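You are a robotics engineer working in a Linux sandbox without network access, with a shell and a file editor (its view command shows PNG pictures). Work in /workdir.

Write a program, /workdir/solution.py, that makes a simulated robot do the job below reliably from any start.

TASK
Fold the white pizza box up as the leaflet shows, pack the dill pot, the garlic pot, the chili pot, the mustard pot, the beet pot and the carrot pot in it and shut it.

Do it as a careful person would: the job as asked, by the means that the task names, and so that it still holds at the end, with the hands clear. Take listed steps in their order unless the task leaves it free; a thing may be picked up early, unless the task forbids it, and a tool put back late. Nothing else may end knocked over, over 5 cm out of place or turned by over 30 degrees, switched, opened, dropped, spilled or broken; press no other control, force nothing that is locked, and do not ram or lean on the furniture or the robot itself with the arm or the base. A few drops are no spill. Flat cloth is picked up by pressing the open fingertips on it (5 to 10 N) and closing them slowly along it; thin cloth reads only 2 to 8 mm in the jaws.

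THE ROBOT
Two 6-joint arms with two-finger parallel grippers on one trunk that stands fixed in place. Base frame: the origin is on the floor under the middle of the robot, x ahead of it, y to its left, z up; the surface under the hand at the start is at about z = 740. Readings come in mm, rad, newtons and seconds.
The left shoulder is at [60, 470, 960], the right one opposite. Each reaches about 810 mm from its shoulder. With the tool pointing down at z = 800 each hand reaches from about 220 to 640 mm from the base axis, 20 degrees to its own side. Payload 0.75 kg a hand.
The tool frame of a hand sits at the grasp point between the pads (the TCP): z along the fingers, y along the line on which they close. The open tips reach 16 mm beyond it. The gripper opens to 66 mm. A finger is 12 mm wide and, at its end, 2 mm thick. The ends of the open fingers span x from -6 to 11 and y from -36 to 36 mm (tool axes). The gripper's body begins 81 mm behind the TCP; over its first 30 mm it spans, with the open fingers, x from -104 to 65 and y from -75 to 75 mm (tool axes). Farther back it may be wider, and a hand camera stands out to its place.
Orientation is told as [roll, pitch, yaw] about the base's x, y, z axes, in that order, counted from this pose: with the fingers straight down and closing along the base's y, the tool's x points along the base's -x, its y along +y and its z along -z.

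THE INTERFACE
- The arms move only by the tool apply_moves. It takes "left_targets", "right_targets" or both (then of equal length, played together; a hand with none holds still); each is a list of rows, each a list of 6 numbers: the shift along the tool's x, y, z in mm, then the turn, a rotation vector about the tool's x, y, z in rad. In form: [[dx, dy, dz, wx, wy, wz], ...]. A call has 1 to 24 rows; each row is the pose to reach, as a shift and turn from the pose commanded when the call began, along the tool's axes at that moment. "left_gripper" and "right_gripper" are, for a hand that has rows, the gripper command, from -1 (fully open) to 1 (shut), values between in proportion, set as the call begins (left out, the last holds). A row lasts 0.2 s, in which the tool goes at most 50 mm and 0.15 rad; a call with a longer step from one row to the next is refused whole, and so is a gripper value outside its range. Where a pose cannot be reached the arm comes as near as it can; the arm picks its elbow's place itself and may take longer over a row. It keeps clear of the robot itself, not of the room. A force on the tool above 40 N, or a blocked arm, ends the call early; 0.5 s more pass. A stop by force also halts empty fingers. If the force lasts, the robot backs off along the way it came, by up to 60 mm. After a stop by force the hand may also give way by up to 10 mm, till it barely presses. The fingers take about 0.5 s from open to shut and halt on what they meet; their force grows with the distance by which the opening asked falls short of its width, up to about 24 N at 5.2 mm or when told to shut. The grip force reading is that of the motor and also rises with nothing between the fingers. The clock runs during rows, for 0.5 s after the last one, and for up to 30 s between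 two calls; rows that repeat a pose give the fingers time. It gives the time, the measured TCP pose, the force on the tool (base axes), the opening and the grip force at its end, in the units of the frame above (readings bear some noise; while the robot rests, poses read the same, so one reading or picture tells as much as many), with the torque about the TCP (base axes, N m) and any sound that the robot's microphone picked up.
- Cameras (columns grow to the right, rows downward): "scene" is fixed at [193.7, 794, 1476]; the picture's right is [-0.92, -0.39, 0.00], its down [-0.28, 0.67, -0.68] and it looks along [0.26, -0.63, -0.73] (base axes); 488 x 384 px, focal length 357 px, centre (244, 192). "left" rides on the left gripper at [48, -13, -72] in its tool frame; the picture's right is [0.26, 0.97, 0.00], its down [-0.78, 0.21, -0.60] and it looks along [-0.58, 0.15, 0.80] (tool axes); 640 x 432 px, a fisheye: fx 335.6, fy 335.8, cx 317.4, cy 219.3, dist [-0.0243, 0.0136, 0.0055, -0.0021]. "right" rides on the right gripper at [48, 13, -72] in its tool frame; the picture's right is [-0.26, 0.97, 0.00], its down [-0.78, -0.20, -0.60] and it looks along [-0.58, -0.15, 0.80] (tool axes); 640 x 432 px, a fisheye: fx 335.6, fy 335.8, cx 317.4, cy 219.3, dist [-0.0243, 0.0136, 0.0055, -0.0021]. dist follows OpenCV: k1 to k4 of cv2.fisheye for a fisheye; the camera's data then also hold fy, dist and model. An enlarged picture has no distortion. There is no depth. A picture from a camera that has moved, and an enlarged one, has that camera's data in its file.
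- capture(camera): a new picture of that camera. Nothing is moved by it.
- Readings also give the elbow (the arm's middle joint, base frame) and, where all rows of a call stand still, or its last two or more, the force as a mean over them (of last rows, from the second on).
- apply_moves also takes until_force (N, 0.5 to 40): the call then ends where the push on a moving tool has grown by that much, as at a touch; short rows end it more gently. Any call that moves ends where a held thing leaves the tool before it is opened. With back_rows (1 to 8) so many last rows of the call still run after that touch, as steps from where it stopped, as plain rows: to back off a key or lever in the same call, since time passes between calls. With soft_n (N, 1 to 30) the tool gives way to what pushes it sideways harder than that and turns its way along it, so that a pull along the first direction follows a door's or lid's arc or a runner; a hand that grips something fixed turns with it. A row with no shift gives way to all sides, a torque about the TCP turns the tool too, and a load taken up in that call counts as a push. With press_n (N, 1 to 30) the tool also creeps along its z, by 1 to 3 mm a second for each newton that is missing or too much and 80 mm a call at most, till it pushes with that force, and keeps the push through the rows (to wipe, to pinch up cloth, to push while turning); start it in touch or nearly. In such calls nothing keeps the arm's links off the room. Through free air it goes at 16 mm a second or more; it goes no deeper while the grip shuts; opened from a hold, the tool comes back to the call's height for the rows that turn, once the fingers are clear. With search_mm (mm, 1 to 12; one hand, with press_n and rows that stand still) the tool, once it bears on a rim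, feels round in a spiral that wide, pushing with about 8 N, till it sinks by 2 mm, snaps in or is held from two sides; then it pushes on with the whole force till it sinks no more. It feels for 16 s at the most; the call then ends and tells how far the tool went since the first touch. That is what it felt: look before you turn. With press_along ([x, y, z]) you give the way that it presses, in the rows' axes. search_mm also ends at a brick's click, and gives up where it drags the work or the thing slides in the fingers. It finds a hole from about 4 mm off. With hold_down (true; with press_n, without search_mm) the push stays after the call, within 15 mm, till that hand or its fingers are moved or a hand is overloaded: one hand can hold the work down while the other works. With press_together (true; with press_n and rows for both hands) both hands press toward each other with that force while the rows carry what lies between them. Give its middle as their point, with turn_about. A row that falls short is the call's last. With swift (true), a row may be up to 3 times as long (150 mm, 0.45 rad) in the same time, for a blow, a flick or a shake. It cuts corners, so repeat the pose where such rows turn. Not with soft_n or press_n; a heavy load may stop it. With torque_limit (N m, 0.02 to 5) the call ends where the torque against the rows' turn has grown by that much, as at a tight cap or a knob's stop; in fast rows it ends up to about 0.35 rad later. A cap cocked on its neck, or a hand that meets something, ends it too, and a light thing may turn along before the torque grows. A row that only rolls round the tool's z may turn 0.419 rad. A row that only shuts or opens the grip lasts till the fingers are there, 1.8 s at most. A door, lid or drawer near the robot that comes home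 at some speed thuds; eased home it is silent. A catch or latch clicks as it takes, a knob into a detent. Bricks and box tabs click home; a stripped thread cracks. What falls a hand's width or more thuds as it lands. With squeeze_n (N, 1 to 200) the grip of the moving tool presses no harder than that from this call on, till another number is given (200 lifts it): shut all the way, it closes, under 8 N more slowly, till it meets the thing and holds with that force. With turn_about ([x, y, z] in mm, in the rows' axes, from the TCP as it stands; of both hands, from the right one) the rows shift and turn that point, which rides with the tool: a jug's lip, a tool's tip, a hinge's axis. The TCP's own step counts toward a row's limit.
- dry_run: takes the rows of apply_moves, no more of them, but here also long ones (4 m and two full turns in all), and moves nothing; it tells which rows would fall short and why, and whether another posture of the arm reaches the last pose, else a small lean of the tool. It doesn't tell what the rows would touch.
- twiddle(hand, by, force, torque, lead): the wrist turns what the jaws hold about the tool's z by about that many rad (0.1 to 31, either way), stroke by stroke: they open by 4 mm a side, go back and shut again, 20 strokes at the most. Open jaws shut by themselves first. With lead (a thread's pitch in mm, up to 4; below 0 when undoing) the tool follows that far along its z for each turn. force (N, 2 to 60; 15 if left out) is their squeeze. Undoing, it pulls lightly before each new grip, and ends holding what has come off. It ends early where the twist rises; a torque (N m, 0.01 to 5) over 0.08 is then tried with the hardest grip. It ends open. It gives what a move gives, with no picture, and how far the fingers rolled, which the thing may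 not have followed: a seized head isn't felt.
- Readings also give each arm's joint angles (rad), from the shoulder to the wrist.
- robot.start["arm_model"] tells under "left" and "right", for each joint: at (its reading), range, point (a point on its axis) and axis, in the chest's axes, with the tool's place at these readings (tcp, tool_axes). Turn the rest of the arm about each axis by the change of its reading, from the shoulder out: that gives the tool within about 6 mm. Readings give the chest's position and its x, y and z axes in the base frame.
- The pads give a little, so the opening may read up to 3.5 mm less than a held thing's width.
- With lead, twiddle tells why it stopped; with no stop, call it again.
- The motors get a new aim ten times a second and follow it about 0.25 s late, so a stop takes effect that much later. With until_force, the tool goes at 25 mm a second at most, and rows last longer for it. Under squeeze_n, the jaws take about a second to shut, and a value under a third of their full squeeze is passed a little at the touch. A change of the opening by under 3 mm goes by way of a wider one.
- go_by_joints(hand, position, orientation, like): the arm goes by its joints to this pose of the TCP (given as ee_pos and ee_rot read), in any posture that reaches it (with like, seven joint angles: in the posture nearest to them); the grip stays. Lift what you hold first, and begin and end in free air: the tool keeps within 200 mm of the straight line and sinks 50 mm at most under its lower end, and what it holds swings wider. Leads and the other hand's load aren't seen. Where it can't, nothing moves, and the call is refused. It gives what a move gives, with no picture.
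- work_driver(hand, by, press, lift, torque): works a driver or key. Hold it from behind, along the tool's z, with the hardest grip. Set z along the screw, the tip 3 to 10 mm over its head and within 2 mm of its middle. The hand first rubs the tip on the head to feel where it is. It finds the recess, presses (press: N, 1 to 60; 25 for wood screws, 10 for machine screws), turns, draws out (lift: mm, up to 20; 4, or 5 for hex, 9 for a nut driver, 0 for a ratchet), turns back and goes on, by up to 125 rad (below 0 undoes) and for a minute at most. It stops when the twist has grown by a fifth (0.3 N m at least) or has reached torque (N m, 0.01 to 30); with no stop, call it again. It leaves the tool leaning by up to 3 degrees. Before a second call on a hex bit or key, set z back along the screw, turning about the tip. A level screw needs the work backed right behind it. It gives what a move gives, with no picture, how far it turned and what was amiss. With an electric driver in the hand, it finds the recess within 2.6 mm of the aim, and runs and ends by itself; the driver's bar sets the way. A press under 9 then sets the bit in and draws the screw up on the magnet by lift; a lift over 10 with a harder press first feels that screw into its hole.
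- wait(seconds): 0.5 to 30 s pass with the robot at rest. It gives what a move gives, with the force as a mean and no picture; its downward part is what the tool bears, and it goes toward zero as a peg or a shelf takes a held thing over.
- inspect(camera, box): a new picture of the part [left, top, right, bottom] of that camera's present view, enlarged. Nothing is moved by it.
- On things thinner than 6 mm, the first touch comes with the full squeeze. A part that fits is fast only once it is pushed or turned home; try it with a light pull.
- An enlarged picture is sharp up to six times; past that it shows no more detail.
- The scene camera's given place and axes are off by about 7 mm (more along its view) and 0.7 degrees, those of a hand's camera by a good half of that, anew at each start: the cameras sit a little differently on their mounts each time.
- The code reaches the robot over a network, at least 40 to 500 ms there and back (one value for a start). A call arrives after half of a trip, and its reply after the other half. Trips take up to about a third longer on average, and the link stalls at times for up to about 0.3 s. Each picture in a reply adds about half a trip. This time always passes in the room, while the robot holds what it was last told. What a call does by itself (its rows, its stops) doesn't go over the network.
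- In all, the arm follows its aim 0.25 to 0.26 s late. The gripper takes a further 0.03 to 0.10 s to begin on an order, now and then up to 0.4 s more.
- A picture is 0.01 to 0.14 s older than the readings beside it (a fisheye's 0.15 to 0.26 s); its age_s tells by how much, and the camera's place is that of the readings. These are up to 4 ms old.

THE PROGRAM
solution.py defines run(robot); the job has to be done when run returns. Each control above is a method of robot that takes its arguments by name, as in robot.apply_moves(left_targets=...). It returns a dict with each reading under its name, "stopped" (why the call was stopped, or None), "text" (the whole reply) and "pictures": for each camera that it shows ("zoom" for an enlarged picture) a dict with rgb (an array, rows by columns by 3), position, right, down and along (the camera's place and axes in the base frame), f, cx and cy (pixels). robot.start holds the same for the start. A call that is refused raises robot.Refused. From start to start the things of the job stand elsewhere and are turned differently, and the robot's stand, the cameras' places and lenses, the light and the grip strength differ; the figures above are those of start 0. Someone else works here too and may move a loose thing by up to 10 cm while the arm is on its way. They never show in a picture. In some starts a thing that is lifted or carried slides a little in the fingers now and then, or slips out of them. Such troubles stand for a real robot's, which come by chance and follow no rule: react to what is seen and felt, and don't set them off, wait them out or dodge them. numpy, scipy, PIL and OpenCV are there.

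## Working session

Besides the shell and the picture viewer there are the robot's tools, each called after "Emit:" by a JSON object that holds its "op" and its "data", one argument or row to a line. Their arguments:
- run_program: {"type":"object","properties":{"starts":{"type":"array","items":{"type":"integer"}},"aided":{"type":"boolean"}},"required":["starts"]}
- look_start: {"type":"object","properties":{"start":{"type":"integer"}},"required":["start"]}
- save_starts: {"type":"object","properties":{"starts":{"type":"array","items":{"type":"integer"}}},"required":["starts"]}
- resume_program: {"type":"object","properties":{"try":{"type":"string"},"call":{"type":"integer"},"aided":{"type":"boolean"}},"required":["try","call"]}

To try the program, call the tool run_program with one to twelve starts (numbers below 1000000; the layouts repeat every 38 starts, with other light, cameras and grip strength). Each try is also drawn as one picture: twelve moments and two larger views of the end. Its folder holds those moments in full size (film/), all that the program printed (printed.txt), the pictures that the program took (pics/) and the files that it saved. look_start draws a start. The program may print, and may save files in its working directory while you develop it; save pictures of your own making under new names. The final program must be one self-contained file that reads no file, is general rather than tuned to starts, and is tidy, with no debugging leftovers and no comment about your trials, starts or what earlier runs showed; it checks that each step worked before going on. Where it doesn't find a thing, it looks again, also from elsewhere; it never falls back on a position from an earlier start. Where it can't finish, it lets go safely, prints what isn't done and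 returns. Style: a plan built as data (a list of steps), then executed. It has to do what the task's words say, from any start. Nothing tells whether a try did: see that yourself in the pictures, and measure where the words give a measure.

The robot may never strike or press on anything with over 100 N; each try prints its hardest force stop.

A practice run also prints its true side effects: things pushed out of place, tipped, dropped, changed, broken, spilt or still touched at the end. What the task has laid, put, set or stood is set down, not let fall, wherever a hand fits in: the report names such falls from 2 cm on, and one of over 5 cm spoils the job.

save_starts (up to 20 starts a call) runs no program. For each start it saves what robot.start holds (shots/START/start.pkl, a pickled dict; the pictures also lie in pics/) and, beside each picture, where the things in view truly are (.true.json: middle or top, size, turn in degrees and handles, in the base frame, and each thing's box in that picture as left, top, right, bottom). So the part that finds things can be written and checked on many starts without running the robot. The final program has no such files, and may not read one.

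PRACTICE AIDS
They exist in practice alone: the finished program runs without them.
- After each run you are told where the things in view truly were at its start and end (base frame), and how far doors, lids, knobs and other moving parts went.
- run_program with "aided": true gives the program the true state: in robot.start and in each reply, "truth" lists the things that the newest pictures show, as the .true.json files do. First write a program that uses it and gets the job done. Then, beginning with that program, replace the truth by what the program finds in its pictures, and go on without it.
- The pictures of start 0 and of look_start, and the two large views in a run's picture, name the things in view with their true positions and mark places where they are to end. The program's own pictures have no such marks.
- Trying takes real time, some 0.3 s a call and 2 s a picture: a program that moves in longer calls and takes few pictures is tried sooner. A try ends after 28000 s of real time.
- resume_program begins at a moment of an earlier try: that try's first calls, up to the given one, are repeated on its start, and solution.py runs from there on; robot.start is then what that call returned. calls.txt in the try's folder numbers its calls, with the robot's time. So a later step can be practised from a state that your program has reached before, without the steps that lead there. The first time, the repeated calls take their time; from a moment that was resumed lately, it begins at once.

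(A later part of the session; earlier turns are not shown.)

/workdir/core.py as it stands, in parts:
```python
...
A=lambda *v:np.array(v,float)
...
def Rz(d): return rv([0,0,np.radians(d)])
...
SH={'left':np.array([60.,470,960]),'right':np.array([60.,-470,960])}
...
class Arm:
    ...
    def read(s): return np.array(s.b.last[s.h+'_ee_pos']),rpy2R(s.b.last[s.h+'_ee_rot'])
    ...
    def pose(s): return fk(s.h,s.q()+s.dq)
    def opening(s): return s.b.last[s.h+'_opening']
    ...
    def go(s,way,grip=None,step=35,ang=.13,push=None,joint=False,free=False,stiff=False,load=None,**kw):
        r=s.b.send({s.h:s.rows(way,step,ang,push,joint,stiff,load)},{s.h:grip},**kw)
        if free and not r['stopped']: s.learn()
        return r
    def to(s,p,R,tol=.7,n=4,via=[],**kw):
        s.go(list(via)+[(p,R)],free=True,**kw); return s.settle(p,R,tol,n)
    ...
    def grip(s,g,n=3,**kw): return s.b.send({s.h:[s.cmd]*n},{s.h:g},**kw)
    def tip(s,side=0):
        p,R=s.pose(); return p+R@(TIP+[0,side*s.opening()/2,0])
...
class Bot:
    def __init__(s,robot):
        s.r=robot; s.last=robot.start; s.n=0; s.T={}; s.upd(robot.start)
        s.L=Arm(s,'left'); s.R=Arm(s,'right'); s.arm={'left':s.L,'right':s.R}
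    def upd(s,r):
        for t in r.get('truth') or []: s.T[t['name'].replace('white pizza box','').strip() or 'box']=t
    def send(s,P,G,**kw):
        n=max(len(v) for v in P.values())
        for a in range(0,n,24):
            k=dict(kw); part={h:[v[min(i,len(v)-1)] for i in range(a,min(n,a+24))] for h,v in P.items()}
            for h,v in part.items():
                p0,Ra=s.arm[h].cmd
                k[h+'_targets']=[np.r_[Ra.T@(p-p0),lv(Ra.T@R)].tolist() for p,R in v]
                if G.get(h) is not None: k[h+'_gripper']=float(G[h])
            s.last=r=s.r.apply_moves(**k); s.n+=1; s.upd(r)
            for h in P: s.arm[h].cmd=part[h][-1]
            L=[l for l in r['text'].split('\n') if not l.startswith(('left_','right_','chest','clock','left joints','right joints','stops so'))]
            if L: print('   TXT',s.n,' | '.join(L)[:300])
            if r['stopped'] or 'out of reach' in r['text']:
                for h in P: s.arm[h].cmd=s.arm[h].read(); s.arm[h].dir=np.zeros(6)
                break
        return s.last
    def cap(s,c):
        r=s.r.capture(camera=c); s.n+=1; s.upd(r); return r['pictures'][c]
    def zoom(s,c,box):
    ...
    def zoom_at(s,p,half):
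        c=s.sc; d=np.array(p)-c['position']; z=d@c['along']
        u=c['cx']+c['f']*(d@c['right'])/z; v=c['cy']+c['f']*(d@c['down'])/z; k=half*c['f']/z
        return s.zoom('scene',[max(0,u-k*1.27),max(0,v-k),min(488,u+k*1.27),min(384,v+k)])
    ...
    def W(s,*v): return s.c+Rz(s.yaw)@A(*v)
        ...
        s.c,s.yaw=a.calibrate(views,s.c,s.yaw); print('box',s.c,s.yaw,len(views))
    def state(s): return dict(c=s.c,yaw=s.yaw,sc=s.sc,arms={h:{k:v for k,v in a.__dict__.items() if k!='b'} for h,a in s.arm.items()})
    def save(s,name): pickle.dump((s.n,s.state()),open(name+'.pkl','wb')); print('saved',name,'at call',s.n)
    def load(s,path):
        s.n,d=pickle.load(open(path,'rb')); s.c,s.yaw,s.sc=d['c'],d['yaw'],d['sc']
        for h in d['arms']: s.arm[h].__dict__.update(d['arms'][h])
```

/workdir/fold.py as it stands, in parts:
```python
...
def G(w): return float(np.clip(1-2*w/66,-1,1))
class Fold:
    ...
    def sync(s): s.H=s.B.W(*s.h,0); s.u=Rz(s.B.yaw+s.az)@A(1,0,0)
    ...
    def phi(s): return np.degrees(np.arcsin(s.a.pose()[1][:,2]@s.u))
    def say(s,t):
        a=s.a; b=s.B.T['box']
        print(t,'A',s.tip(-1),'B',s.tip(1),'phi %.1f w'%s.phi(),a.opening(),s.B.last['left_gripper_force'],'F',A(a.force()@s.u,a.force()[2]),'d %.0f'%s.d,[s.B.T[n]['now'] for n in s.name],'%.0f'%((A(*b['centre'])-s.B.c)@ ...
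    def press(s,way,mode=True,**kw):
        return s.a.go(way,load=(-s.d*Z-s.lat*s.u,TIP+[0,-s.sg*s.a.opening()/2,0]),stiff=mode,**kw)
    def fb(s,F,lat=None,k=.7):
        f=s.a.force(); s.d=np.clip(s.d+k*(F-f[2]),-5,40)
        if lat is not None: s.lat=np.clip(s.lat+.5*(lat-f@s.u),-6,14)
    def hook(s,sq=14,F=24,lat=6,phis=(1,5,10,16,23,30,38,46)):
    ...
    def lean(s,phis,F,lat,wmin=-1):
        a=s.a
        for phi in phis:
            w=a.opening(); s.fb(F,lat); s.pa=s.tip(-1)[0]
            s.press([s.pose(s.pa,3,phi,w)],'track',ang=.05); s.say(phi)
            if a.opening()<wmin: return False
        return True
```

```bash
cd /workdir; python - <<'EOF'
s=open('core.py').read()
s=s.replace("""                break
        return s.last
    def cap""","""                break
        s.keep()
        return s.last
    def keep(s):
        with open('st.pkl','ab') as f: pickle.dump((s.n,s.state()),f)
    def resume(s,run,n):
        with open(f'/workdir/runs/{run}/st.pkl','rb') as f:
            while True:
                try: k,d=pickle.load(f)
                except EOFError: break
                if k<=n: best=d
        s.n=n; s.c,s.yaw,s.sc=best['c'],best['yaw'],best['sc']; s.x=best.get('x',{})
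        for h in best['arms']: s.arm[h].__dict__.update(best['arms'][h])
    def mark(s,t): s.keep(); print('== MARK',t,s.n)
    def cap""")
s=s.replace("return dict(c=s.c,yaw=s.yaw,sc=s.sc,","return dict(c=s.c,yaw=s.yaw,sc=s.sc,x=s.x,")
s=s.replace("s.n=0; s.T={};","s.n=0; s.T={}; s.x={}; s.c=s.yaw=s.sc=None;")
open('core.py','w').write(s)
EOF
cat > solution.py <<'EOF'
import sys; sys.path.insert(0,'/workdir')
from fold import *
def run(robot):
    B=Bot(robot); B.load('/workdir/runs/014_start15/cal.pkl'); a=B.L
    f=Fold(B,(86.5,0),0,47.9,['right side'],1); say=f.say; f.say=lambda t:None
    a.to(*f.pose(-7,70,-3,66),grip=-1,joint=True); upd(B); f.sync()
    f.hook(sq=17,lat=8,phis=(1,6,14,22,30,38,46)); say('hook')
    for k in range(4):
        f.lat=0; f.d-=16; w=56; f.pa=f.tip(-1)[0]; ph=f.phi()
        f.press([f.pose(f.pa,3,ph,a.opening())])
        f.press([f.pose(f.pa,3,ph,w)]*2,grip=G(w)); say('open')
        f.press([f.pose(f.pa,3,-2,w)],'track')
        f.fb(20); f.press([f.pose(f.pa,3,-2,45)]*4,grip=G(32),squeeze_n=16); say('sq')
        if a.opening()<35: break
        f.lean((5,15,30,46),22,4,36); say('lean')
    pa=f.tip(-1)[0]; f.d=8; f.press([f.pose(pa,3,0,3)]*3,grip=1,squeeze_n=200); say('clamp')
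    f.press([f.pose(pa,3,6,3)]); say('90')
    def rest(t):
        pa=f.tip(-1)[0]; f.d=0; f.press([f.pose(pa,4,0,3)]); a.go([f.pose(pa,4,0,50)]*2,grip=G(50)); say(t)
        a.go([f.pose(pa,3,0,3)]*4,grip=1); return pa
    pa=rest('rest'); f.d=10; f.press([f.pose(pa,3,6,3)]); say('90'); robot.wait(seconds=30); robot.wait(seconds=30); B.n+=2
    pa=rest('rest60s'); f.pa=pa; f.lean((15,30,45),14,0); say('lean'); f.lean((20,0),14,0); pa=rest('rest')
    x=(A(*B.T['box']['centre'])-B.c)@f.u+1; B.c=B.c+f.u*x; f.sync()
    a.go([f.pose(0,7,0,3)]); a.grip(-1,3); a.to(*f.pose(-44,6,0,66)); say('wide'); B.mark('wide')
    f.d=14; f.press([f.pose(-44,3,0,66)]); say('p')
    f.lean((15,30,45),20,0); say('lean')
    for w in (50,40,30,22,14,8):
        f.fb(20); f.press([f.pose(f.tip(-1)[0],3,45,w)]*2,grip=G(w)); say(w)
    B.zoom_at(B.W(86,0,30),120)
    p,R=a.pose(); a.go([(p+Z*5,R)]); a.go([f.pose(-55,8,45,66)]*2,grip=-1); say('o'); a.go([f.pose(-55,80,45,66)]); say('end')
EOF
```

```text
(no output)
```

Emit:
{"op": "resume_program", "data": {
  "try": "014_start15",
  "call": 24,
  "aided": true
}}

```text
start 15: the program ran to its end; ended at 211 s after 81 calls; force stops 0; side effects: none; picture: runs/023_start15/film.png
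truly, at the start (base frame, mm): white pizza box middle [395.0, 236.0, 741.0], turned -11.0 degrees; dill pot middle [514.0, -20.0, 752.0], turned -24.0 degrees; white pizza box inside top [396.0, 237.0, 743.0], turned -11.0 degrees; garlic pot middle [583.0, -192.0, 752.0], turned -119.0 degrees; chili pot middle [393.0, -92.0, 752.0], turned 168.0 degrees; mustard pot middle [468.0, -202.0, 752.0], turned -83.0 degrees; beet pot middle [368.0, -21.0, 752.0], turned 66.0 degrees; carrot pot middle [496.0, -120.0, 752.0], turned 120.0 degrees; white pizza box front wall middle [374.0, 122.0, 741.0], turned to -0.0 degrees (shut 90.0, open 0.0); white pizza box wall top middle [369.0, 95.0, 741.0], turned to -0.0 degrees (shut 90.0, open 0.0); white pizza box left side middle [286.0, 256.0, 741.0], turned to 0.0 degrees (shut 90.0, open 0.0); white pizza box left front ear middle [265.0, 140.0, 741.0], turned to -0.0 degrees (shut 90.0, open 0.0); white pizza box inner wall middle [364.0, 68.0, 741.0], turned to 0.0 degrees (shut 90.0, open 0.0); white pizza box right side middle [504.0, 215.0, 741.0], turned to 0.0 degrees (shut 90.0, open 0.0); white pizza box right front ear middle [482.0, 100.0, 741.0], turned to -0.0 degrees (shut 90.0, open 0.0); white pizza box back wall middle [416.0, 349.0, 741.0], turned to -0.0 degrees (shut 90.0, open 0.0)
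truly, at the end (base frame, mm): white pizza box middle [400.0, 242.0, 741.0], turned -11.0 degrees; dill pot middle [514.0, -20.0, 752.0], turned -24.0 degrees; white pizza box inside top [400.0, 244.0, 743.0], turned -11.0 degrees; garlic pot middle [583.0, -192.0, 752.0], turned -119.0 degrees; chili pot middle [393.0, -92.0, 752.0], turned 168.0 degrees; mustard pot middle [468.0, -202.0, 752.0], turned -83.0 degrees; beet pot middle [368.0, -21.0, 752.0], turned 66.0 degrees; carrot pot middle [496.0, -120.0, 752.0], turned 120.0 degrees; white pizza box right side middle [494.0, 224.0, 764.0], turned to 67.7 degrees (shut 90.0, open 0.0); white pizza box right front ear middle [472.0, 109.0, 764.0], turned to -0.0 degrees (shut 90.0, open 0.0); white pizza box front wall middle [378.0, 128.0, 742.0], turned to 0.3 degrees (shut 90.0, open 0.0); white pizza box right back ear middle [516.0, 337.0, 764.0], turned to 0.0 degrees (shut 90.0, open 0.0); white pizza box back wall middle [422.0, 356.0, 742.0], turned to 0.1 degrees (shut 90.0, open 0.0); white pizza box wall top middle [373.0, 102.0, 742.0], turned to -0.1 degrees (shut 90.0, open 0.0); white pizza box left side middle [291.0, 263.0, 742.0], turned to 0.5 degrees (shut 90.0, open 0.0); white pizza box inner wall middle [368.0, 75.0, 742.0], turned to -0.0 degrees (shut 90.0, open 0.0)
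truly, parts that move: white pizza box front wall turns from 90 (shut) to 0 (open) degrees: -0 at the start, -0 to 0.4 on the way, 0.3 at the end; white pizza box wall top turns from 90 (shut) to 0 (open) degrees: -0 at the start, -0.1 to -0 on the way, -0.1 at the end; white pizza box left side turns from 90 (shut) to 0 (open) degrees: 0 at the start, 0 to 0.5 on the way, 0.5 at the end; white pizza box left front ear turns from 90 (shut) to 0 (open) degrees: -0 at the start, -0 to -0 on the way, -0 at the end; white pizza box inner wall turns from 90 (shut) to 0 (open) degrees: 0 at the start, 0 to 0 on the way, -0 at the end; white pizza box right side turns from 90 (shut) to 0 (open) degrees: 0 at the start, 0 to 127.4 on the way, 67.7 at the end; white pizza box right front ear turns from 90 (shut) to 0 (open) degrees: -0 at the start, -0 to -0 on the way, -0 at the end; white pizza box back wall turns from 90 (shut) to 0 (open) degrees: -0 at the start, -0.2 to 0.2 on the way, 0.1 at the end
hook A [-9.4  2.7] B [21.9 20.1] phi 29.0 w 35.8 0.1 F [10.3 21.6] d 30 [5.0] -10 
open A [-17.    3.1] B [32.  29.6] phi 28.3 w 55.7 0.1 F [-2.2  9.4] d 14 [5.0] -17 
sq A [-9.3  2. ] B [35.9 -0.2] phi -2.8 w 45.3 14.3 F [-0.9 19.4] d 14 [4.3] -11 
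lean A [-13.8   3.6] B [17.2 35.4] phi 45.8 w 44.4 14.9 F [ 3.5 29.5] d 29 [53.1] -13 
open A [-14.6   4.1] B [22.7 43.1] phi 46.2 w 54.0 0.1 F [ 1.4 17.1] d 13 [24.5] -13 
sq A [-11.8   2.2] B [28.4  0.4] phi -2.5 w 40.2 14.4 F [ 0.3 18.8] d 14 [25.0] -12 
lean A [-15.3   4.1] B [11.3 31.2] phi 45.6 w 38.0 13.6 F [ 2.9 28.5] d 30 [75.3] -13 
open A [-17.5   3.5] B [19.6 41.6] phi 45.9 w 53.2 0.1 F [ 1.5 19. ] d 14 [39.1] -13 
sq A [-13.1   2.4] B [21.   0.5] phi -3.1 w 34.2 7.2 F [-7.4 22.2] d 15 [41.4] -11 
clamp A [-6.5  2.6] B [-4.6  2.6] phi 0.1 w 1.9 30.2 F [ 7.7 10.2] d 8 [89.1] -4 
90 A [-7.3  2.5] B [-5.5  2.6] phi 5.9 w 1.8 29.5 F [ 6.5 10.5] d 8 [94.4] -5 
rest A [-7.2  5. ] B [42.9  4.9] phi -0.1 w 50.1 0.4 F [-3.6  0.8] d 0 [47.1] -7 
90 A [-5.3  5.3] B [-3.3  5.5] phi 6.2 w 2.0 30.0 F [4.9 6.7] d 10 [95.0] -3 
rest60s A [-4.7  4.6] B [45.5  4.6] phi -0.0 w 50.2 0.1 F [-4.2  1.2] d 0 [54.9] -3 
lean A [-5.6  2.7] B [-3.9  4.3] phi 44.4 w 2.4 29.3 F [-2.2 23.2] d 19 [127.4] -2 
rest A [-2.7  4.3] B [47.2  4.1] phi -0.2 w 49.9 0.1 F [-2.9  0.5] d 0 [67.9] 0 
wide A [-44.9   6.3] B [21.3  6. ] phi -0.3 w 66.2 0.0 F [-0.7  1.4] d 0 [67.9] 4 
== MARK wide 91
p A [-47.2   2.5] B [18.9  1.7] phi -0.7 w 66.2 0.1 F [ 0.3 20.1] d 14 [67.8] 4 
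lean A [-49.2   3.7] B [-3.8 48.3] phi 44.5 w 63.7 0.1 F [-2.4 25.1] d 29 [95.4] 3 
50 A [-48.1   3.7] B [-13.9  37.1] phi 44.4 w 47.8 0.0 F [ 0.1 22.1] d 25 [67.9] 4 
40 A [-47.4   3.6] B [-20.5  30.1] phi 44.6 w 37.7 0.0 F [-1.2 20.5] d 24 [67.8] 5 
30 A [-46.6   3.5] B [-26.9  22.9] phi 44.4 w 27.6 0.0 F [ 2.  18.5] d 24 [67.8] 5 
22 A [-45.9   3.4] B [-31.8  17.4] phi 44.8 w 19.8 0.1 F [-0.9 21.9] d 25 [67.8] 5 
14 A [-45.4   3.6] B [-37.   11.9] phi 44.6 w 11.8 0.1 F [-3.8 23.3] d 23 [67.8] 6 
8 A [-45.    3.5] B [-40.8   7.5] phi 44.4 w 5.8 0.1 F [-3.2 20.6] d 21 [67.8] 6 
o A [-52.7  12.3] B [-6.5 59. ] phi 45.2 w 65.7 0.1 F [-0.9 -1.9] d 21 [67.7] 3 
end A [-52.7  85.2] B [ -6.6 131.9] phi 45.4 w 65.7 0.0 F [ 0.4 -1.3] d 21 [67.7] 3
```

```bash
cd /workdir; cat > t.py <<'EOF'
from core import *
import json,glob
for s in range(38):
    T={}
    for f in glob.glob(f'shots/{s}/pics/*.true.json'):
        for t in json.load(open(f))['things']: T[t['name']]=t
    b=T.get('white pizza box')
    if not b: print(s,'nobox',list(T)[:20]); continue
    c=A(*b['centre']); Q=Rz(b['yaw']); fr=c+Q@A(0,-93,0)
    pots=[(Q.T@(A(*t['centre'])-c))[:2].round().astype(int).tolist() for n,t in T.items() if n.endswith(' pot')]
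    pots.sort(key=lambda p:-p[1])
    print(s,b['centre'][:2],b['yaw'],'dR %.0f'%np.linalg.norm((fr-SH['right'])[:2]),'dL %.0f'%np.linalg.norm((c-SH['left'])[:2]),str(pots).replace(' ',''))
EOF
python t.py
```

```text
0 [423.0, 197.0] 7.0 dR 686 dL 454 [[-164,-178],[73,-245],[-28,-246],[-102,-281],[39,-321],[-110,-365]]
1 [365.0, 83.0] -9.0 dR 545 dL 493 [[202,-199],[54,-248],[278,-259],[184,-275],[31,-328],[262,-349]]
2 [450.0, 200.0] 12.0 dR 709 dL 474 [[60,-240],[-212,-291],[-138,-293],[-46,-299],[12,-390],[135,-393]]
3 [389.0, 238.0] -17.0 dR 689 dL 403 [[174,-220],[-28,-243],[47,-299],[243,-328],[71,-392],[237,-418]]
4 [418.0, 157.0] 16.0 dR 660 dL 476 [[-84,-259],[13,-267],[-179,-269],[101,-352],[-112,-353],[88,-468]]
5 [485.0, 162.0] 7.0 dR 694 dL 525 [[-197,-30],[-220,-190],[-153,-224],[53,-251],[-116,-322],[-9,-351]]
6 [400.0, 231.0] 30.0 dR 731 dL 416 [[-146,-186],[-100,-247],[-3,-258],[-236,-261],[-163,-324],[-91,-446]]
7 [500.0, 340.0] 33.0 dR 881 dL 459 [[-237,-139],[-189,-253],[-37,-287],[-305,-288],[-191,-338],[-120,-454]]
8 [442.0, 126.0] -26.0 dR 616 dL 514 [[156,-161],[275,-211],[72,-214],[-23,-245],[191,-253],[92,-312]]
9 [453.0, 257.0] 24.0 dR 773 dL 447 [[-226,-143],[-314,-265],[-119,-274],[-4,-309],[-32,-380],[-149,-390]]
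10 [359.0, 170.0] -20.0 dR 614 dL 424 [[173,-226],[59,-282],[239,-290],[373,-325],[153,-341],[241,-370]]
11 [379.0, 112.0] -3.0 dR 581 dL 480 [[241,-190],[42,-225],[44,-316],[204,-321],[-27,-321],[-23,-393]]
12 [378.0, 223.0] 3.0 dR 681 dL 403 [[152,-211],[76,-230],[-59,-263],[36,-321],[-108,-334],[128,-345]]
13 [459.0, 187.0] -32.0 dR 676 dL 489 [[181,-170],[250,-253],[148,-259],[78,-306],[152,-394],[71,-446]]
14 [450.0, 65.0] 10.0 dR 601 dL 562 [[-193,-96],[-197,-177],[110,-227],[-66,-258],[-49,-329],[103,-354]]
15 [395.0, 236.0] -11.0 dR 692 dL 409 [[166,-229],[23,-257],[61,-322],[167,-330],[266,-384],[155,-416]]
16 [429.0, 230.0] 14.0 dR 725 dL 440 [[-202,-201],[52,-250],[-124,-279],[13,-375],[-159,-381],[-35,-463]]
17 [477.0, 135.0] -1.0 dR 659 dL 535 [[-131,-212],[180,-285],[66,-286],[-80,-343],[-182,-366],[66,-398]]
18 [403.0, 110.0] 30.0 dR 633 dL 497 [[-226,-196],[-150,-232],[-63,-258],[64,-304],[-70,-342],[9,-397]]
19 [447.0, 289.0] 35.0 dR 812 dL 427 [[-195,-133],[-328,-166],[-254,-183],[41,-240],[-63,-321],[-180,-370]]
20 [349.0, 233.0] 2.0 dR 676 dL 374 [[178,-124],[209,-254],[121,-333],[-16,-390],[85,-414],[178,-451]]
21 [452.0, 306.0] 37.0 dR 833 dL 425 [[-220,-61],[-223,-163],[-141,-219],[-266,-224],[52,-251],[-119,-315]]
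22 [478.0, 139.0] -7.0 dR 658 dL 533 [[-135,-199],[-52,-245],[61,-254],[131,-317],[-74,-324],[36,-369]]
23 [423.0, 140.0] -11.0 dR 623 dL 491 [[256,-167],[-60,-219],[302,-245],[86,-254],[-17,-297],[27,-363]]
24 [409.0, 153.0] -5.0 dR 630 dL 471 [[166,-183],[94,-256],[188,-327],[4,-332],[97,-332],[-70,-385]]
25 [362.0, 46.0] -24.0 dR 506 dL 521 [[389,-60],[303,-131],[209,-169],[125,-217],[35,-258],[104,-308]]
26 [407.0, 150.0] 10.0 dR 641 dL 472 [[-111,-175],[-136,-237],[184,-263],[73,-297],[-19,-314],[51,-392]]
27 [420.0, 114.0] 22.0 dR 635 dL 506 [[-188,-129],[-134,-231],[-48,-247],[-228,-260],[73,-293],[-49,-321]]
28 [468.0, 277.0] 24.0 dR 798 dL 451 [[-202,-177],[-100,-227],[-32,-258],[-141,-290],[-252,-321],[-12,-399]]
29 [448.0, 229.0] 29.0 dR 754 dL 457 [[-257,-206],[-56,-262],[-279,-287],[-199,-298],[-113,-356],[-27,-392]]
30 [517.0, 211.0] -8.0 dR 738 dL 525 [[-84,-234],[76,-282],[-81,-340],[12,-352],[163,-369],[47,-437]]
31 [412.0, 81.0] 13.0 dR 592 dL 525 [[-134,-232],[163,-274],[-84,-321],[-180,-327],[200,-358],[-29,-368]]
32 [431.0, 189.0] 25.0 dR 706 dL 465 [[-198,-197],[-238,-279],[6,-290],[-168,-311],[-104,-435],[-7,-444]]
33 [432.0, 262.0] -2.0 dR 738 dL 426 [[135,-240],[-83,-249],[0,-330],[-78,-340],[23,-405],[183,-436]]
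34 [464.0, 158.0] -7.0 dR 664 dL 510 [[-143,-268],[128,-270],[-50,-348],[102,-363],[179,-382],[-29,-425]]
35 [482.0, 101.0] -6.0 dR 632 dL 561 [[-146,-190],[52,-232],[-49,-278],[151,-300],[38,-335],[194,-371]]
36 [353.0, 254.0] -3.0 dR 694 dL 364 [[208,-77],[39,-277],[174,-287],[286,-328],[23,-374],[167,-473]]
37 [418.0, 246.0] -25.0 dR 708 dL 422 [[204,-51],[82,-245],[-30,-261],[193,-282],[104,-332],[203,-366]]
```

View /workdir/runs/023_start15/film/11_211s.png

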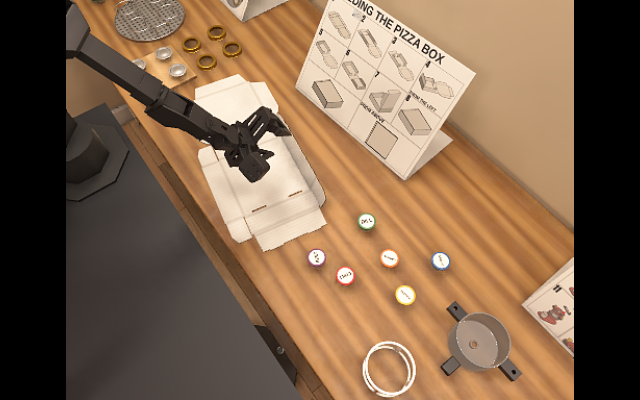

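```bash
cd /workdir; cat > solution.py <<'EOF'
import sys; sys.path.insert(0,'/workdir')
from fold import *
def run(robot):
    B=Bot(robot); B.resume('023_start15',91); a=B.L
    f=Fold(B,(86.5,0),0,47.9,['right side'],1); say=f.say; f.say=lambda t:None
    a.go([f.pose(0,3,0,3)]); a.grip(1,4); f.d=10
    def rest(t):
        pa=f.tip(-1)[0]; f.d=0; f.press([f.pose(pa,4,0,3)]); a.go([f.pose(pa,4,0,50)]*2,grip=G(50)); print(t,B.T['right side']['now'])
        a.go([f.pose(pa,3,0,3)]*4,grip=1); return pa
    pa=rest('r0')
    for k in range(4):
        f.d=10; f.press([f.pose(pa,3,35,3)]); say('hold')
        for i in range(2*(k+1)-1): robot.wait(seconds=30); B.n+=1
        pa=rest('rest')
    x=(A(*B.T['box']['centre'])-B.c)@f.u+1; B.c=B.c+f.u*x; f.sync()
    a.go([f.pose(0,7,0,3)]); a.grip(-1,3); a.to(*f.pose(-47,6,0,66)); say('wide'); B.mark('wide')
    f.d=14; f.press([f.pose(-47,3,0,66)]); say('p')
    f.lean((15,30),20,0); say('lean')
    for w,ph in ((54,30),(44,35),(34,40),(25,40),(18,40),(12,40)):
        f.fb(20); f.press([f.pose(f.tip(-1)[0],3,ph,w)]*2,grip=G(w)); say(w)
    B.zoom_at(B.W(86,0,30),120)
    p,R=a.pose(); a.go([(p+Z*5,R)]); a.go([f.pose(-55,8,45,66)]*2,grip=-1); say('o'); a.go([f.pose(-55,80,45,66)]); say('end')
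    x=(A(*B.T['box']['centre'])-B.c)@f.u+1; B.c=B.c+f.u*x; f.sync()
    a.to(*f.pose(-33,70,0,66)); a.go([f.pose(-33,4,0,66)]);a.go([f.pose(0,3,0,3)]*4,grip=1); 
    for ph in (-20,-40):
        f.d=8; f.press([f.pose(f.tip(-1)[0],6,ph,3)],'track'); say('rev'); rest('rest')
    a.grip(-1)
EOF
```

```text
(no output)
```

Emit:
{"op": "resume_program", "data": {
  "try": "023_start15",
  "call": 91,
  "aided": true
}}

```text
start 15: the program crashed; ended at 749 s after 64 calls; force stops 0; side effects: tb box is still touched; tb box right side is still touched; picture: runs/024_start15/film.png
truly, at the start (base frame, mm): white pizza box middle [395.0, 236.0, 741.0], turned -11.0 degrees; dill pot middle [514.0, -20.0, 752.0], turned -24.0 degrees; white pizza box inside top [396.0, 237.0, 743.0], turned -11.0 degrees; garlic pot middle [583.0, -192.0, 752.0], turned -119.0 degrees; chili pot middle [393.0, -92.0, 752.0], turned 168.0 degrees; mustard pot middle [468.0, -202.0, 752.0], turned -83.0 degrees; beet pot middle [368.0, -21.0, 752.0], turned 66.0 degrees; carrot pot middle [496.0, -120.0, 752.0], turned 120.0 degrees; white pizza box front wall middle [374.0, 122.0, 741.0], turned to -0.0 degrees (shut 90.0, open 0.0); white pizza box wall top middle [369.0, 95.0, 741.0], turned to -0.0 degrees (shut 90.0, open 0.0); white pizza box left side middle [286.0, 256.0, 741.0], turned to 0.0 degrees (shut 90.0, open 0.0); white pizza box left front ear middle [265.0, 140.0, 741.0], turned to -0.0 degrees (shut 90.0, open 0.0); white pizza box inner wall middle [364.0, 68.0, 741.0], turned to 0.0 degrees (shut 90.0, open 0.0); white pizza box right side middle [504.0, 215.0, 741.0], turned to 0.0 degrees (shut 90.0, open 0.0); white pizza box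 right front ear middle [482.0, 100.0, 741.0], turned to -0.0 degrees (shut 90.0, open 0.0); white pizza box back wall middle [416.0, 349.0, 741.0], turned to -0.0 degrees (shut 90.0, open 0.0)
truly, at the end (base frame, mm): white pizza box middle [371.0, 247.0, 741.0], turned -10.0 degrees; dill pot middle [514.0, -20.0, 752.0], turned -24.0 degrees; white pizza box inside top [371.0, 248.0, 743.0], turned -10.0 degrees; garlic pot middle [583.0, -192.0, 752.0], turned -119.0 degrees; chili pot middle [393.0, -92.0, 752.0], turned 168.0 degrees; mustard pot middle [468.0, -202.0, 752.0], turned -83.0 degrees; beet pot middle [368.0, -21.0, 752.0], turned 66.0 degrees; carrot pot middle [496.0, -120.0, 752.0], turned 120.0 degrees; white pizza box right side middle [456.0, 231.0, 766.0], turned to 90.1 degrees (shut 90.0, open 0.0); white pizza box right front ear middle [439.0, 115.0, 766.0], turned to -7.7 degrees (shut 90.0, open 0.0); white pizza box right back ear middle [480.0, 343.0, 765.0], turned to -7.8 degrees (shut 90.0, open 0.0); white pizza box front wall middle [350.0, 133.0, 742.0], turned to 0.0 degrees (shut 90.0, open 0.0); white pizza box back wall middle [392.0, 360.0, 741.0], turned to 0.0 degrees (shut 90.0, open 0.0); white pizza box wall top middle [345.0, 106.0, 742.0], turned to 0.0 degrees (shut 90.0, open 0.0); white pizza box inner wall middle [340.0, 79.0, 742.0], turned to 0.0 degrees (shut 90.0, open 0.0); white pizza box left side middle [262.0, 266.0, 742.0], turned to 0.6 degrees (shut 90.0, open 0.0)
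truly, parts that move: white pizza box front wall turns from 90 (shut) to 0 (open) degrees: -0 at the start, -0 to 1 on the way, 0 at the end; white pizza box wall top turns from 90 (shut) to 0 (open) degrees: -0 at the start, -0.1 to 0.1 on the way, 0 at the end; white pizza box left side turns from 90 (shut) to 0 (open) degrees: 0 at the start, 0 to 0.7 on the way, 0.6 at the end; white pizza box left front ear turns from 90 (shut) to 0 (open) degrees: -0 at the start, -0 to -0 on the way, -0 at the end; white pizza box inner wall turns from 90 (shut) to 0 (open) degrees: 0 at the start, -0.1 to 0 on the way, 0 at the end; white pizza box right side turns from 90 (shut) to 0 (open) degrees: 0 at the start, 0 to 146.9 on the way, 90.1 at the end; white pizza box right front ear turns from 90 (shut) to 0 (open) degrees: -0 at the start, -22.8 to -0 on the way, -7.7 at the end; white pizza box back wall turns from 90 (shut) to 0 (open) degrees: -0 at the start, -0.4 to 0.3 on the way, 0 at the end
-8 
rest 70.9
wide A [-47.1   5.7] B [18.9  5.6] phi -0.1 w 66.0 0.0 F [ 4.5 -1.7] d 0 [70.8] 2 
== MARK wide 131
p A [-50.6   2.5] B [15.4  2.2] phi -0.2 w 66.0 0.1 F [ 2.1 10.1] d 14 [70.8] 2 
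lean A [-51.2   4. ] B [ 4.9 36. ] phi 29.7 w 64.6 0.0 F [ 6.5 13.6] d 27 [93.7] 2 
54 A [-50.7   4. ] B [-5.5 29.9] phi 29.8 w 52.1 0.1 F [ 7.2 14.6] d 31 [105.1] -1 
44 A [-50.6   3.8] B [-16.   27.5] phi 34.4 w 41.9 0.2 F [ 5.8 22.3] d 35 [120.2] -1 
34 A [-52.6   3.9] B [-26.8  24.7] phi 38.9 w 33.1 0.1 F [ 5.7 16.5] d 33 [134.4] -4 
   TXT 138 stopped in row 2 (left hand): the held thing left the tool; the commanded pose is now the measured one
25 A [-50.8   6.3] B [-31.   22.7] phi 39.9 w 25.7 1.4 F [0.7 4.3] d 36 [136.2] -8 
18 A [-50.5   4.8] B [-34.2  18.3] phi 39.8 w 21.2 10.7 F [ 2.1 32.2] d 40 [143.6] -10 
12 A [-46.1   7.3] B [-34.9  16.8] phi 40.5 w 14.7 8.8 F [ 1.2 28.7] d 31 [146.7] -10 
o A [-55.5  11.6] B [-8.9 58.4] phi 45.2 w 66.0 0.1 F [-0.4 -1.3] d 31 [84.1] -24 
end A [-54.9  82.8] B [ -8.4 129.6] phi 45.2 w 66.0 0.0 F [ 0.2 -2. ] d 31 [84.1] -24 
rev A [1.3 3.1] B [3.1 2.4] phi -19.4 w 1.9 30.4 F [-3.4  8. ] d 8 [70.7] 3 
rest 84.1
Traceback (most recent call last):
  File "solution.py", line 26, in run
    f.d=8; f.press([f.pose(f.tip(-1)[0],6,ph,3)],'track'); say('rev'); rest('rest')
           ~~~~~~~^^^^^^^^^^^^^^^^^^^^^^^^^^^^^^^^^^^^^^^
  File "/workdir/fold.py", line 22, in press
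    return s.a.go(way,load=(-s.d*Z-s.lat*s.u,TIP+[0,-s.sg*s.a.opening()/2,0]),stiff=mode,**kw)
           ~~~~~~^^^^^^^^^^^^^^^^^^^^^^^^^^^^^^^^^^^^^^^^^^^^^^^^^^^^^^^^^^^^^^^^^^^^^^^^^^^^^
  File "/workdir/core.py", line 174, in go
    r=s.b.send({s.h:s.rows(way,step,ang,push,joint,stiff,load)},{s.h:grip},**kw)
                    ~~~~~~^^^^^^^^^^^^^^^^^^^^^^^^^^^^^^^^^^^^
  File "/workdir/core.py", line 153, in rows
    qs+=[s.solve(p+(pp-p)*i/k,R@rv(w*i/k)) for i in range(1,k+1)]
         ~~~~~~~^^^^^^^^^^^^^^^^^^^^^^^^^^
  File "/workdir/core.py", line 142, in solve
    if (q>QHI-.005).any() or (q<QLO).any(): raise RuntimeError(f'{s.h} limit {p} {np.degrees(q)}')
                                            ^^^^^^^^^^^^^^^^^^^^^^^^^^^^^^^^^^^^^^^^^^^^^^^^^^^^^^
RuntimeError: left limit [464.1 222.8 755.2] [ 26.5  74.   30.2  14.6 113.7 -73.2]
```

```bash
cd /workdir; head -12 runs/024_start15/printed.txt; ls runs/024_start15/pics | tail -4; ls v
```

```text
r0 68.4
hold A [-1.9  3.1] B [-0.   4.4] phi 34.3 w 2.3 30.0 F [0.3 8. ] d 10 [118.7] 2 
rest 68.4
hold A [-5.3  3. ] B [-3.4  4.4] phi 34.4 w 2.4 29.7 F [1.9 7.2] d 10 [118.7] -1 
rest 69.8
hold A [-8.4  3.6] B [-6.7  4.7] phi 34.3 w 2.0 30.1 F [1.2 7.1] d 10 [119.2] -5 
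rest 70.5
hold A [-11.5   3.5] B [-9.8  4.7] phi 34.1 w 2.1 27.9 F [1.6 3.9] d 10 [119.8] -8 
rest 70.9
wide A [-47.1   5.7] B [18.9  5.6] phi -0.1 w 66.0 0.0 F [ 4.5 -1.7] d 0 [70.8] 2 
== MARK wide 131
p A [-50.6   2.5] B [15.4  2.2] phi -0.2 w 66.0 0.1 F [ 2.1 10.1] d 14 [70.8] 2 
181_zoom.json
181_zoom.png
a.png
b.png
scenes0.png
scenes12.png
scenes24.png
scenes36.png
```

```bash
cd /workdir; cat > solution.py <<'EOF'
import sys; sys.path.insert(0,'/workdir')
from fold import *
def run(robot):
    B=Bot(robot); B.resume('024_start15',131); a=B.L
    f=Fold(B,(86.5,0),0,47.9,['right side','back wall','front wall','left side'],1); say=f.say
    # free push on the top edge
    a.to(*f.pose(-40,36,0,66))
    for x in (-48,-52,-56,-62): a.to(*f.pose(x,36,0,66),tol=2); say('push')
    a.to(*f.pose(-40,36,0,66)); x=(A(*B.T['box']['centre'])-B.c)@f.u+1; B.c=B.c+f.u*x; f.sync()
    a.to(*f.pose(-30,8,-19,66)); a.go([f.pose(2,8,-19,3)]*4,grip=1); say('clamp')
    for z in (15,30,60,100,150):
        a.to(*f.pose(2,z,-19,3),tol=3); r=robot.wait(seconds=1); B.n+=1; say(z); print(r['left_contact_force'],r['left_wrist_torque'])
    B.zoom_at(B.W(0,50,60),330)
    a.to(*f.pose(2,8,-19,3),tol=3); a.grip(-1)
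EOF
```

```text
(no output)
```

Emit:
{"op": "resume_program", "data": {
  "try": "024_start15",
  "call": 131,
  "aided": true
}}

```text
start 15: the program ran to its end; ended at 753 s after 34 calls; force stops 1, the hardest at 47 N; side effects: none; picture: runs/025_start15/film.png
truly, at the start (base frame, mm): white pizza box middle [395.0, 236.0, 741.0], turned -11.0 degrees; dill pot middle [514.0, -20.0, 752.0], turned -24.0 degrees; white pizza box inside top [396.0, 237.0, 743.0], turned -11.0 degrees; garlic pot middle [583.0, -192.0, 752.0], turned -119.0 degrees; chili pot middle [393.0, -92.0, 752.0], turned 168.0 degrees; mustard pot middle [468.0, -202.0, 752.0], turned -83.0 degrees; beet pot middle [368.0, -21.0, 752.0], turned 66.0 degrees; carrot pot middle [496.0, -120.0, 752.0], turned 120.0 degrees; white pizza box front wall middle [374.0, 122.0, 741.0], turned to -0.0 degrees (shut 90.0, open 0.0); white pizza box wall top middle [369.0, 95.0, 741.0], turned to -0.0 degrees (shut 90.0, open 0.0); white pizza box left side middle [286.0, 256.0, 741.0], turned to 0.0 degrees (shut 90.0, open 0.0); white pizza box left front ear middle [265.0, 140.0, 741.0], turned to -0.0 degrees (shut 90.0, open 0.0); white pizza box inner wall middle [364.0, 68.0, 741.0], turned to 0.0 degrees (shut 90.0, open 0.0); white pizza box right side middle [504.0, 215.0, 741.0], turned to 0.0 degrees (shut 90.0, open 0.0); white pizza box right front ear middle [482.0, 100.0, 741.0], turned to -0.0 degrees (shut 90.0, open 0.0); white pizza box back wall middle [416.0, 349.0, 741.0], turned to -0.0 degrees (shut 90.0, open 0.0)
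truly, at the end (base frame, mm): white pizza box middle [382.0, 237.0, 742.0], turned -11.0 degrees; dill pot middle [514.0, -20.0, 752.0], turned -24.0 degrees; white pizza box inside top [383.0, 238.0, 743.0], turned -11.0 degrees; garlic pot middle [583.0, -192.0, 752.0], turned -119.0 degrees; chili pot middle [393.0, -92.0, 752.0], turned 168.0 degrees; mustard pot middle [468.0, -202.0, 752.0], turned -83.0 degrees; beet pot middle [368.0, -21.0, 752.0], turned 66.0 degrees; carrot pot middle [496.0, -120.0, 752.0], turned 120.0 degrees; white pizza box right side middle [475.0, 219.0, 764.0], turned to 70.1 degrees (shut 90.0, open 0.0); white pizza box right front ear middle [454.0, 104.0, 764.0], turned to -0.1 degrees (shut 90.0, open 0.0); white pizza box right back ear middle [497.0, 332.0, 764.0], turned to 0.0 degrees (shut 90.0, open 0.0); white pizza box front wall middle [361.0, 123.0, 742.0], turned to 0.2 degrees (shut 90.0, open 0.0); white pizza box back wall middle [404.0, 350.0, 742.0], turned to -0.0 degrees (shut 90.0, open 0.0); white pizza box wall top middle [356.0, 96.0, 742.0], turned to 0.0 degrees (shut 90.0, open 0.0); white pizza box inner wall middle [351.0, 69.0, 742.0], turned to 0.0 degrees (shut 90.0, open 0.0); white pizza box left side middle [274.0, 257.0, 742.0], turned to 0.6 degrees (shut 90.0, open 0.0)
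truly, parts that move: white pizza box front wall turns from 90 (shut) to 0 (open) degrees: -0 at the start, -0 to 0.9 on the way, 0.2 at the end; white pizza box wall top turns from 90 (shut) to 0 (open) degrees: -0 at the start, -0.1 to 0.1 on the way, 0 at the end; white pizza box left side turns from 90 (shut) to 0 (open) degrees: 0 at the start, 0 to 0.7 on the way, 0.6 at the end; white pizza box left front ear turns from 90 (shut) to 0 (open) degrees: -0 at the start, -0 to -0 on the way, -0 at the end; white pizza box inner wall turns from 90 (shut) to 0 (open) degrees: 0 at the start, -0.1 to 0.1 on the way, 0 at the end; white pizza box right side turns from 90 (shut) to 0 (open) degrees: 0 at the start, 0 to 122.9 on the way, 70.1 at the end; white pizza box right front ear turns from 90 (shut) to 0 (open) degrees: -0 at the start, -0.1 to -0 on the way, -0.1 at the end; white pizza box back wall turns from 90 (shut) to 0 (open) degrees: -0 at the start, -1.6 to 0.3 on the way, -0 at the end
push A [-48.3  35.6] B [17.7 35.6] phi 0.0 w 66.0 0.0 F [ 3.5 -1.2] d 0 [70.8, 0.0, 0.2, 0.6] 2 
push A [-51.7  35.5] B [14.3 35.4] phi -0.0 w 66.0 0.0 F [ 3.8 -1.3] d 0 [70.8, -0.0, 0.2, 0.6] -1 
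push A [-56.6  35.6] B [ 9.4 35.5] phi -0.1 w 66.0 0.2 F [ 4. -2.] d 0 [70.8, -0.0, 0.2, 0.6] -7 
push A [-61.4  36. ] B [ 4.6 36. ] phi 0.0 w 66.0 0.0 F [ 4.6 -1.7] d 0 [70.8, -0.0, 0.2, 0.6] -11 
   TXT 147 stopped in row 1 (left hand): the force on the tool passed its limit at 47 N (the readings are from after the stop); the commanded pose is now the measured one
clamp A [3.9 2.9] B [5.5 2.3] phi -18.8 w 1.7 29.8 F [-4.1  1.2] d 0 [70.9, -0.2, 0.1, 0.6] 6 
15 A [ 0.6 14. ] B [ 2.2 13.4] phi -19.4 w 1.7 30.1 F [ 5.1 -2.7] d 0 [67.5, -0.5, 0.1, 0.6] 2 3
[3.7, -2.5, -1.8] [0.0, -0.07, -0.04]
30 A [ 2.4 27.2] B [ 4.  26.7] phi -18.9 w 1.7 30.1 F [ 2.2 -2.4] d 0 [64.8, -0.6, 0.1, 0.6] 4 6
[2.5, -1.2, -1.9] [-0.07, -0.06, 0.03]
60 A [ 2.9 57.8] B [ 4.5 57.3] phi -18.7 w 1.7 30.3 F [ 0.  -2.3] d 0 [56.8, -0.9, 0.1, 0.6] 7 15
[0.5, 0.3, -1.9] [-0.06, -0.12, 0.02]
100 A [ 0.8 98.2] B [ 2.4 97.6] phi -19.0 w 1.7 29.9 F [ 1.4 -2.2] d 0 [46.6, -1.4, 0.1, 0.6] 10 25
[1.2, -0.5, -2.3] [-0.05, -0.14, -0.01]
150 A [  1.9 149.8] B [  3.5 149.2] phi -19.2 w 1.7 30.7 F [ 1.1 -2.2] d 0 [45.3, -1.6, 0.1, 0.6] 12 26
[3.2, -0.6, -1.6] [-0.1, -0.03, 0.02]
```

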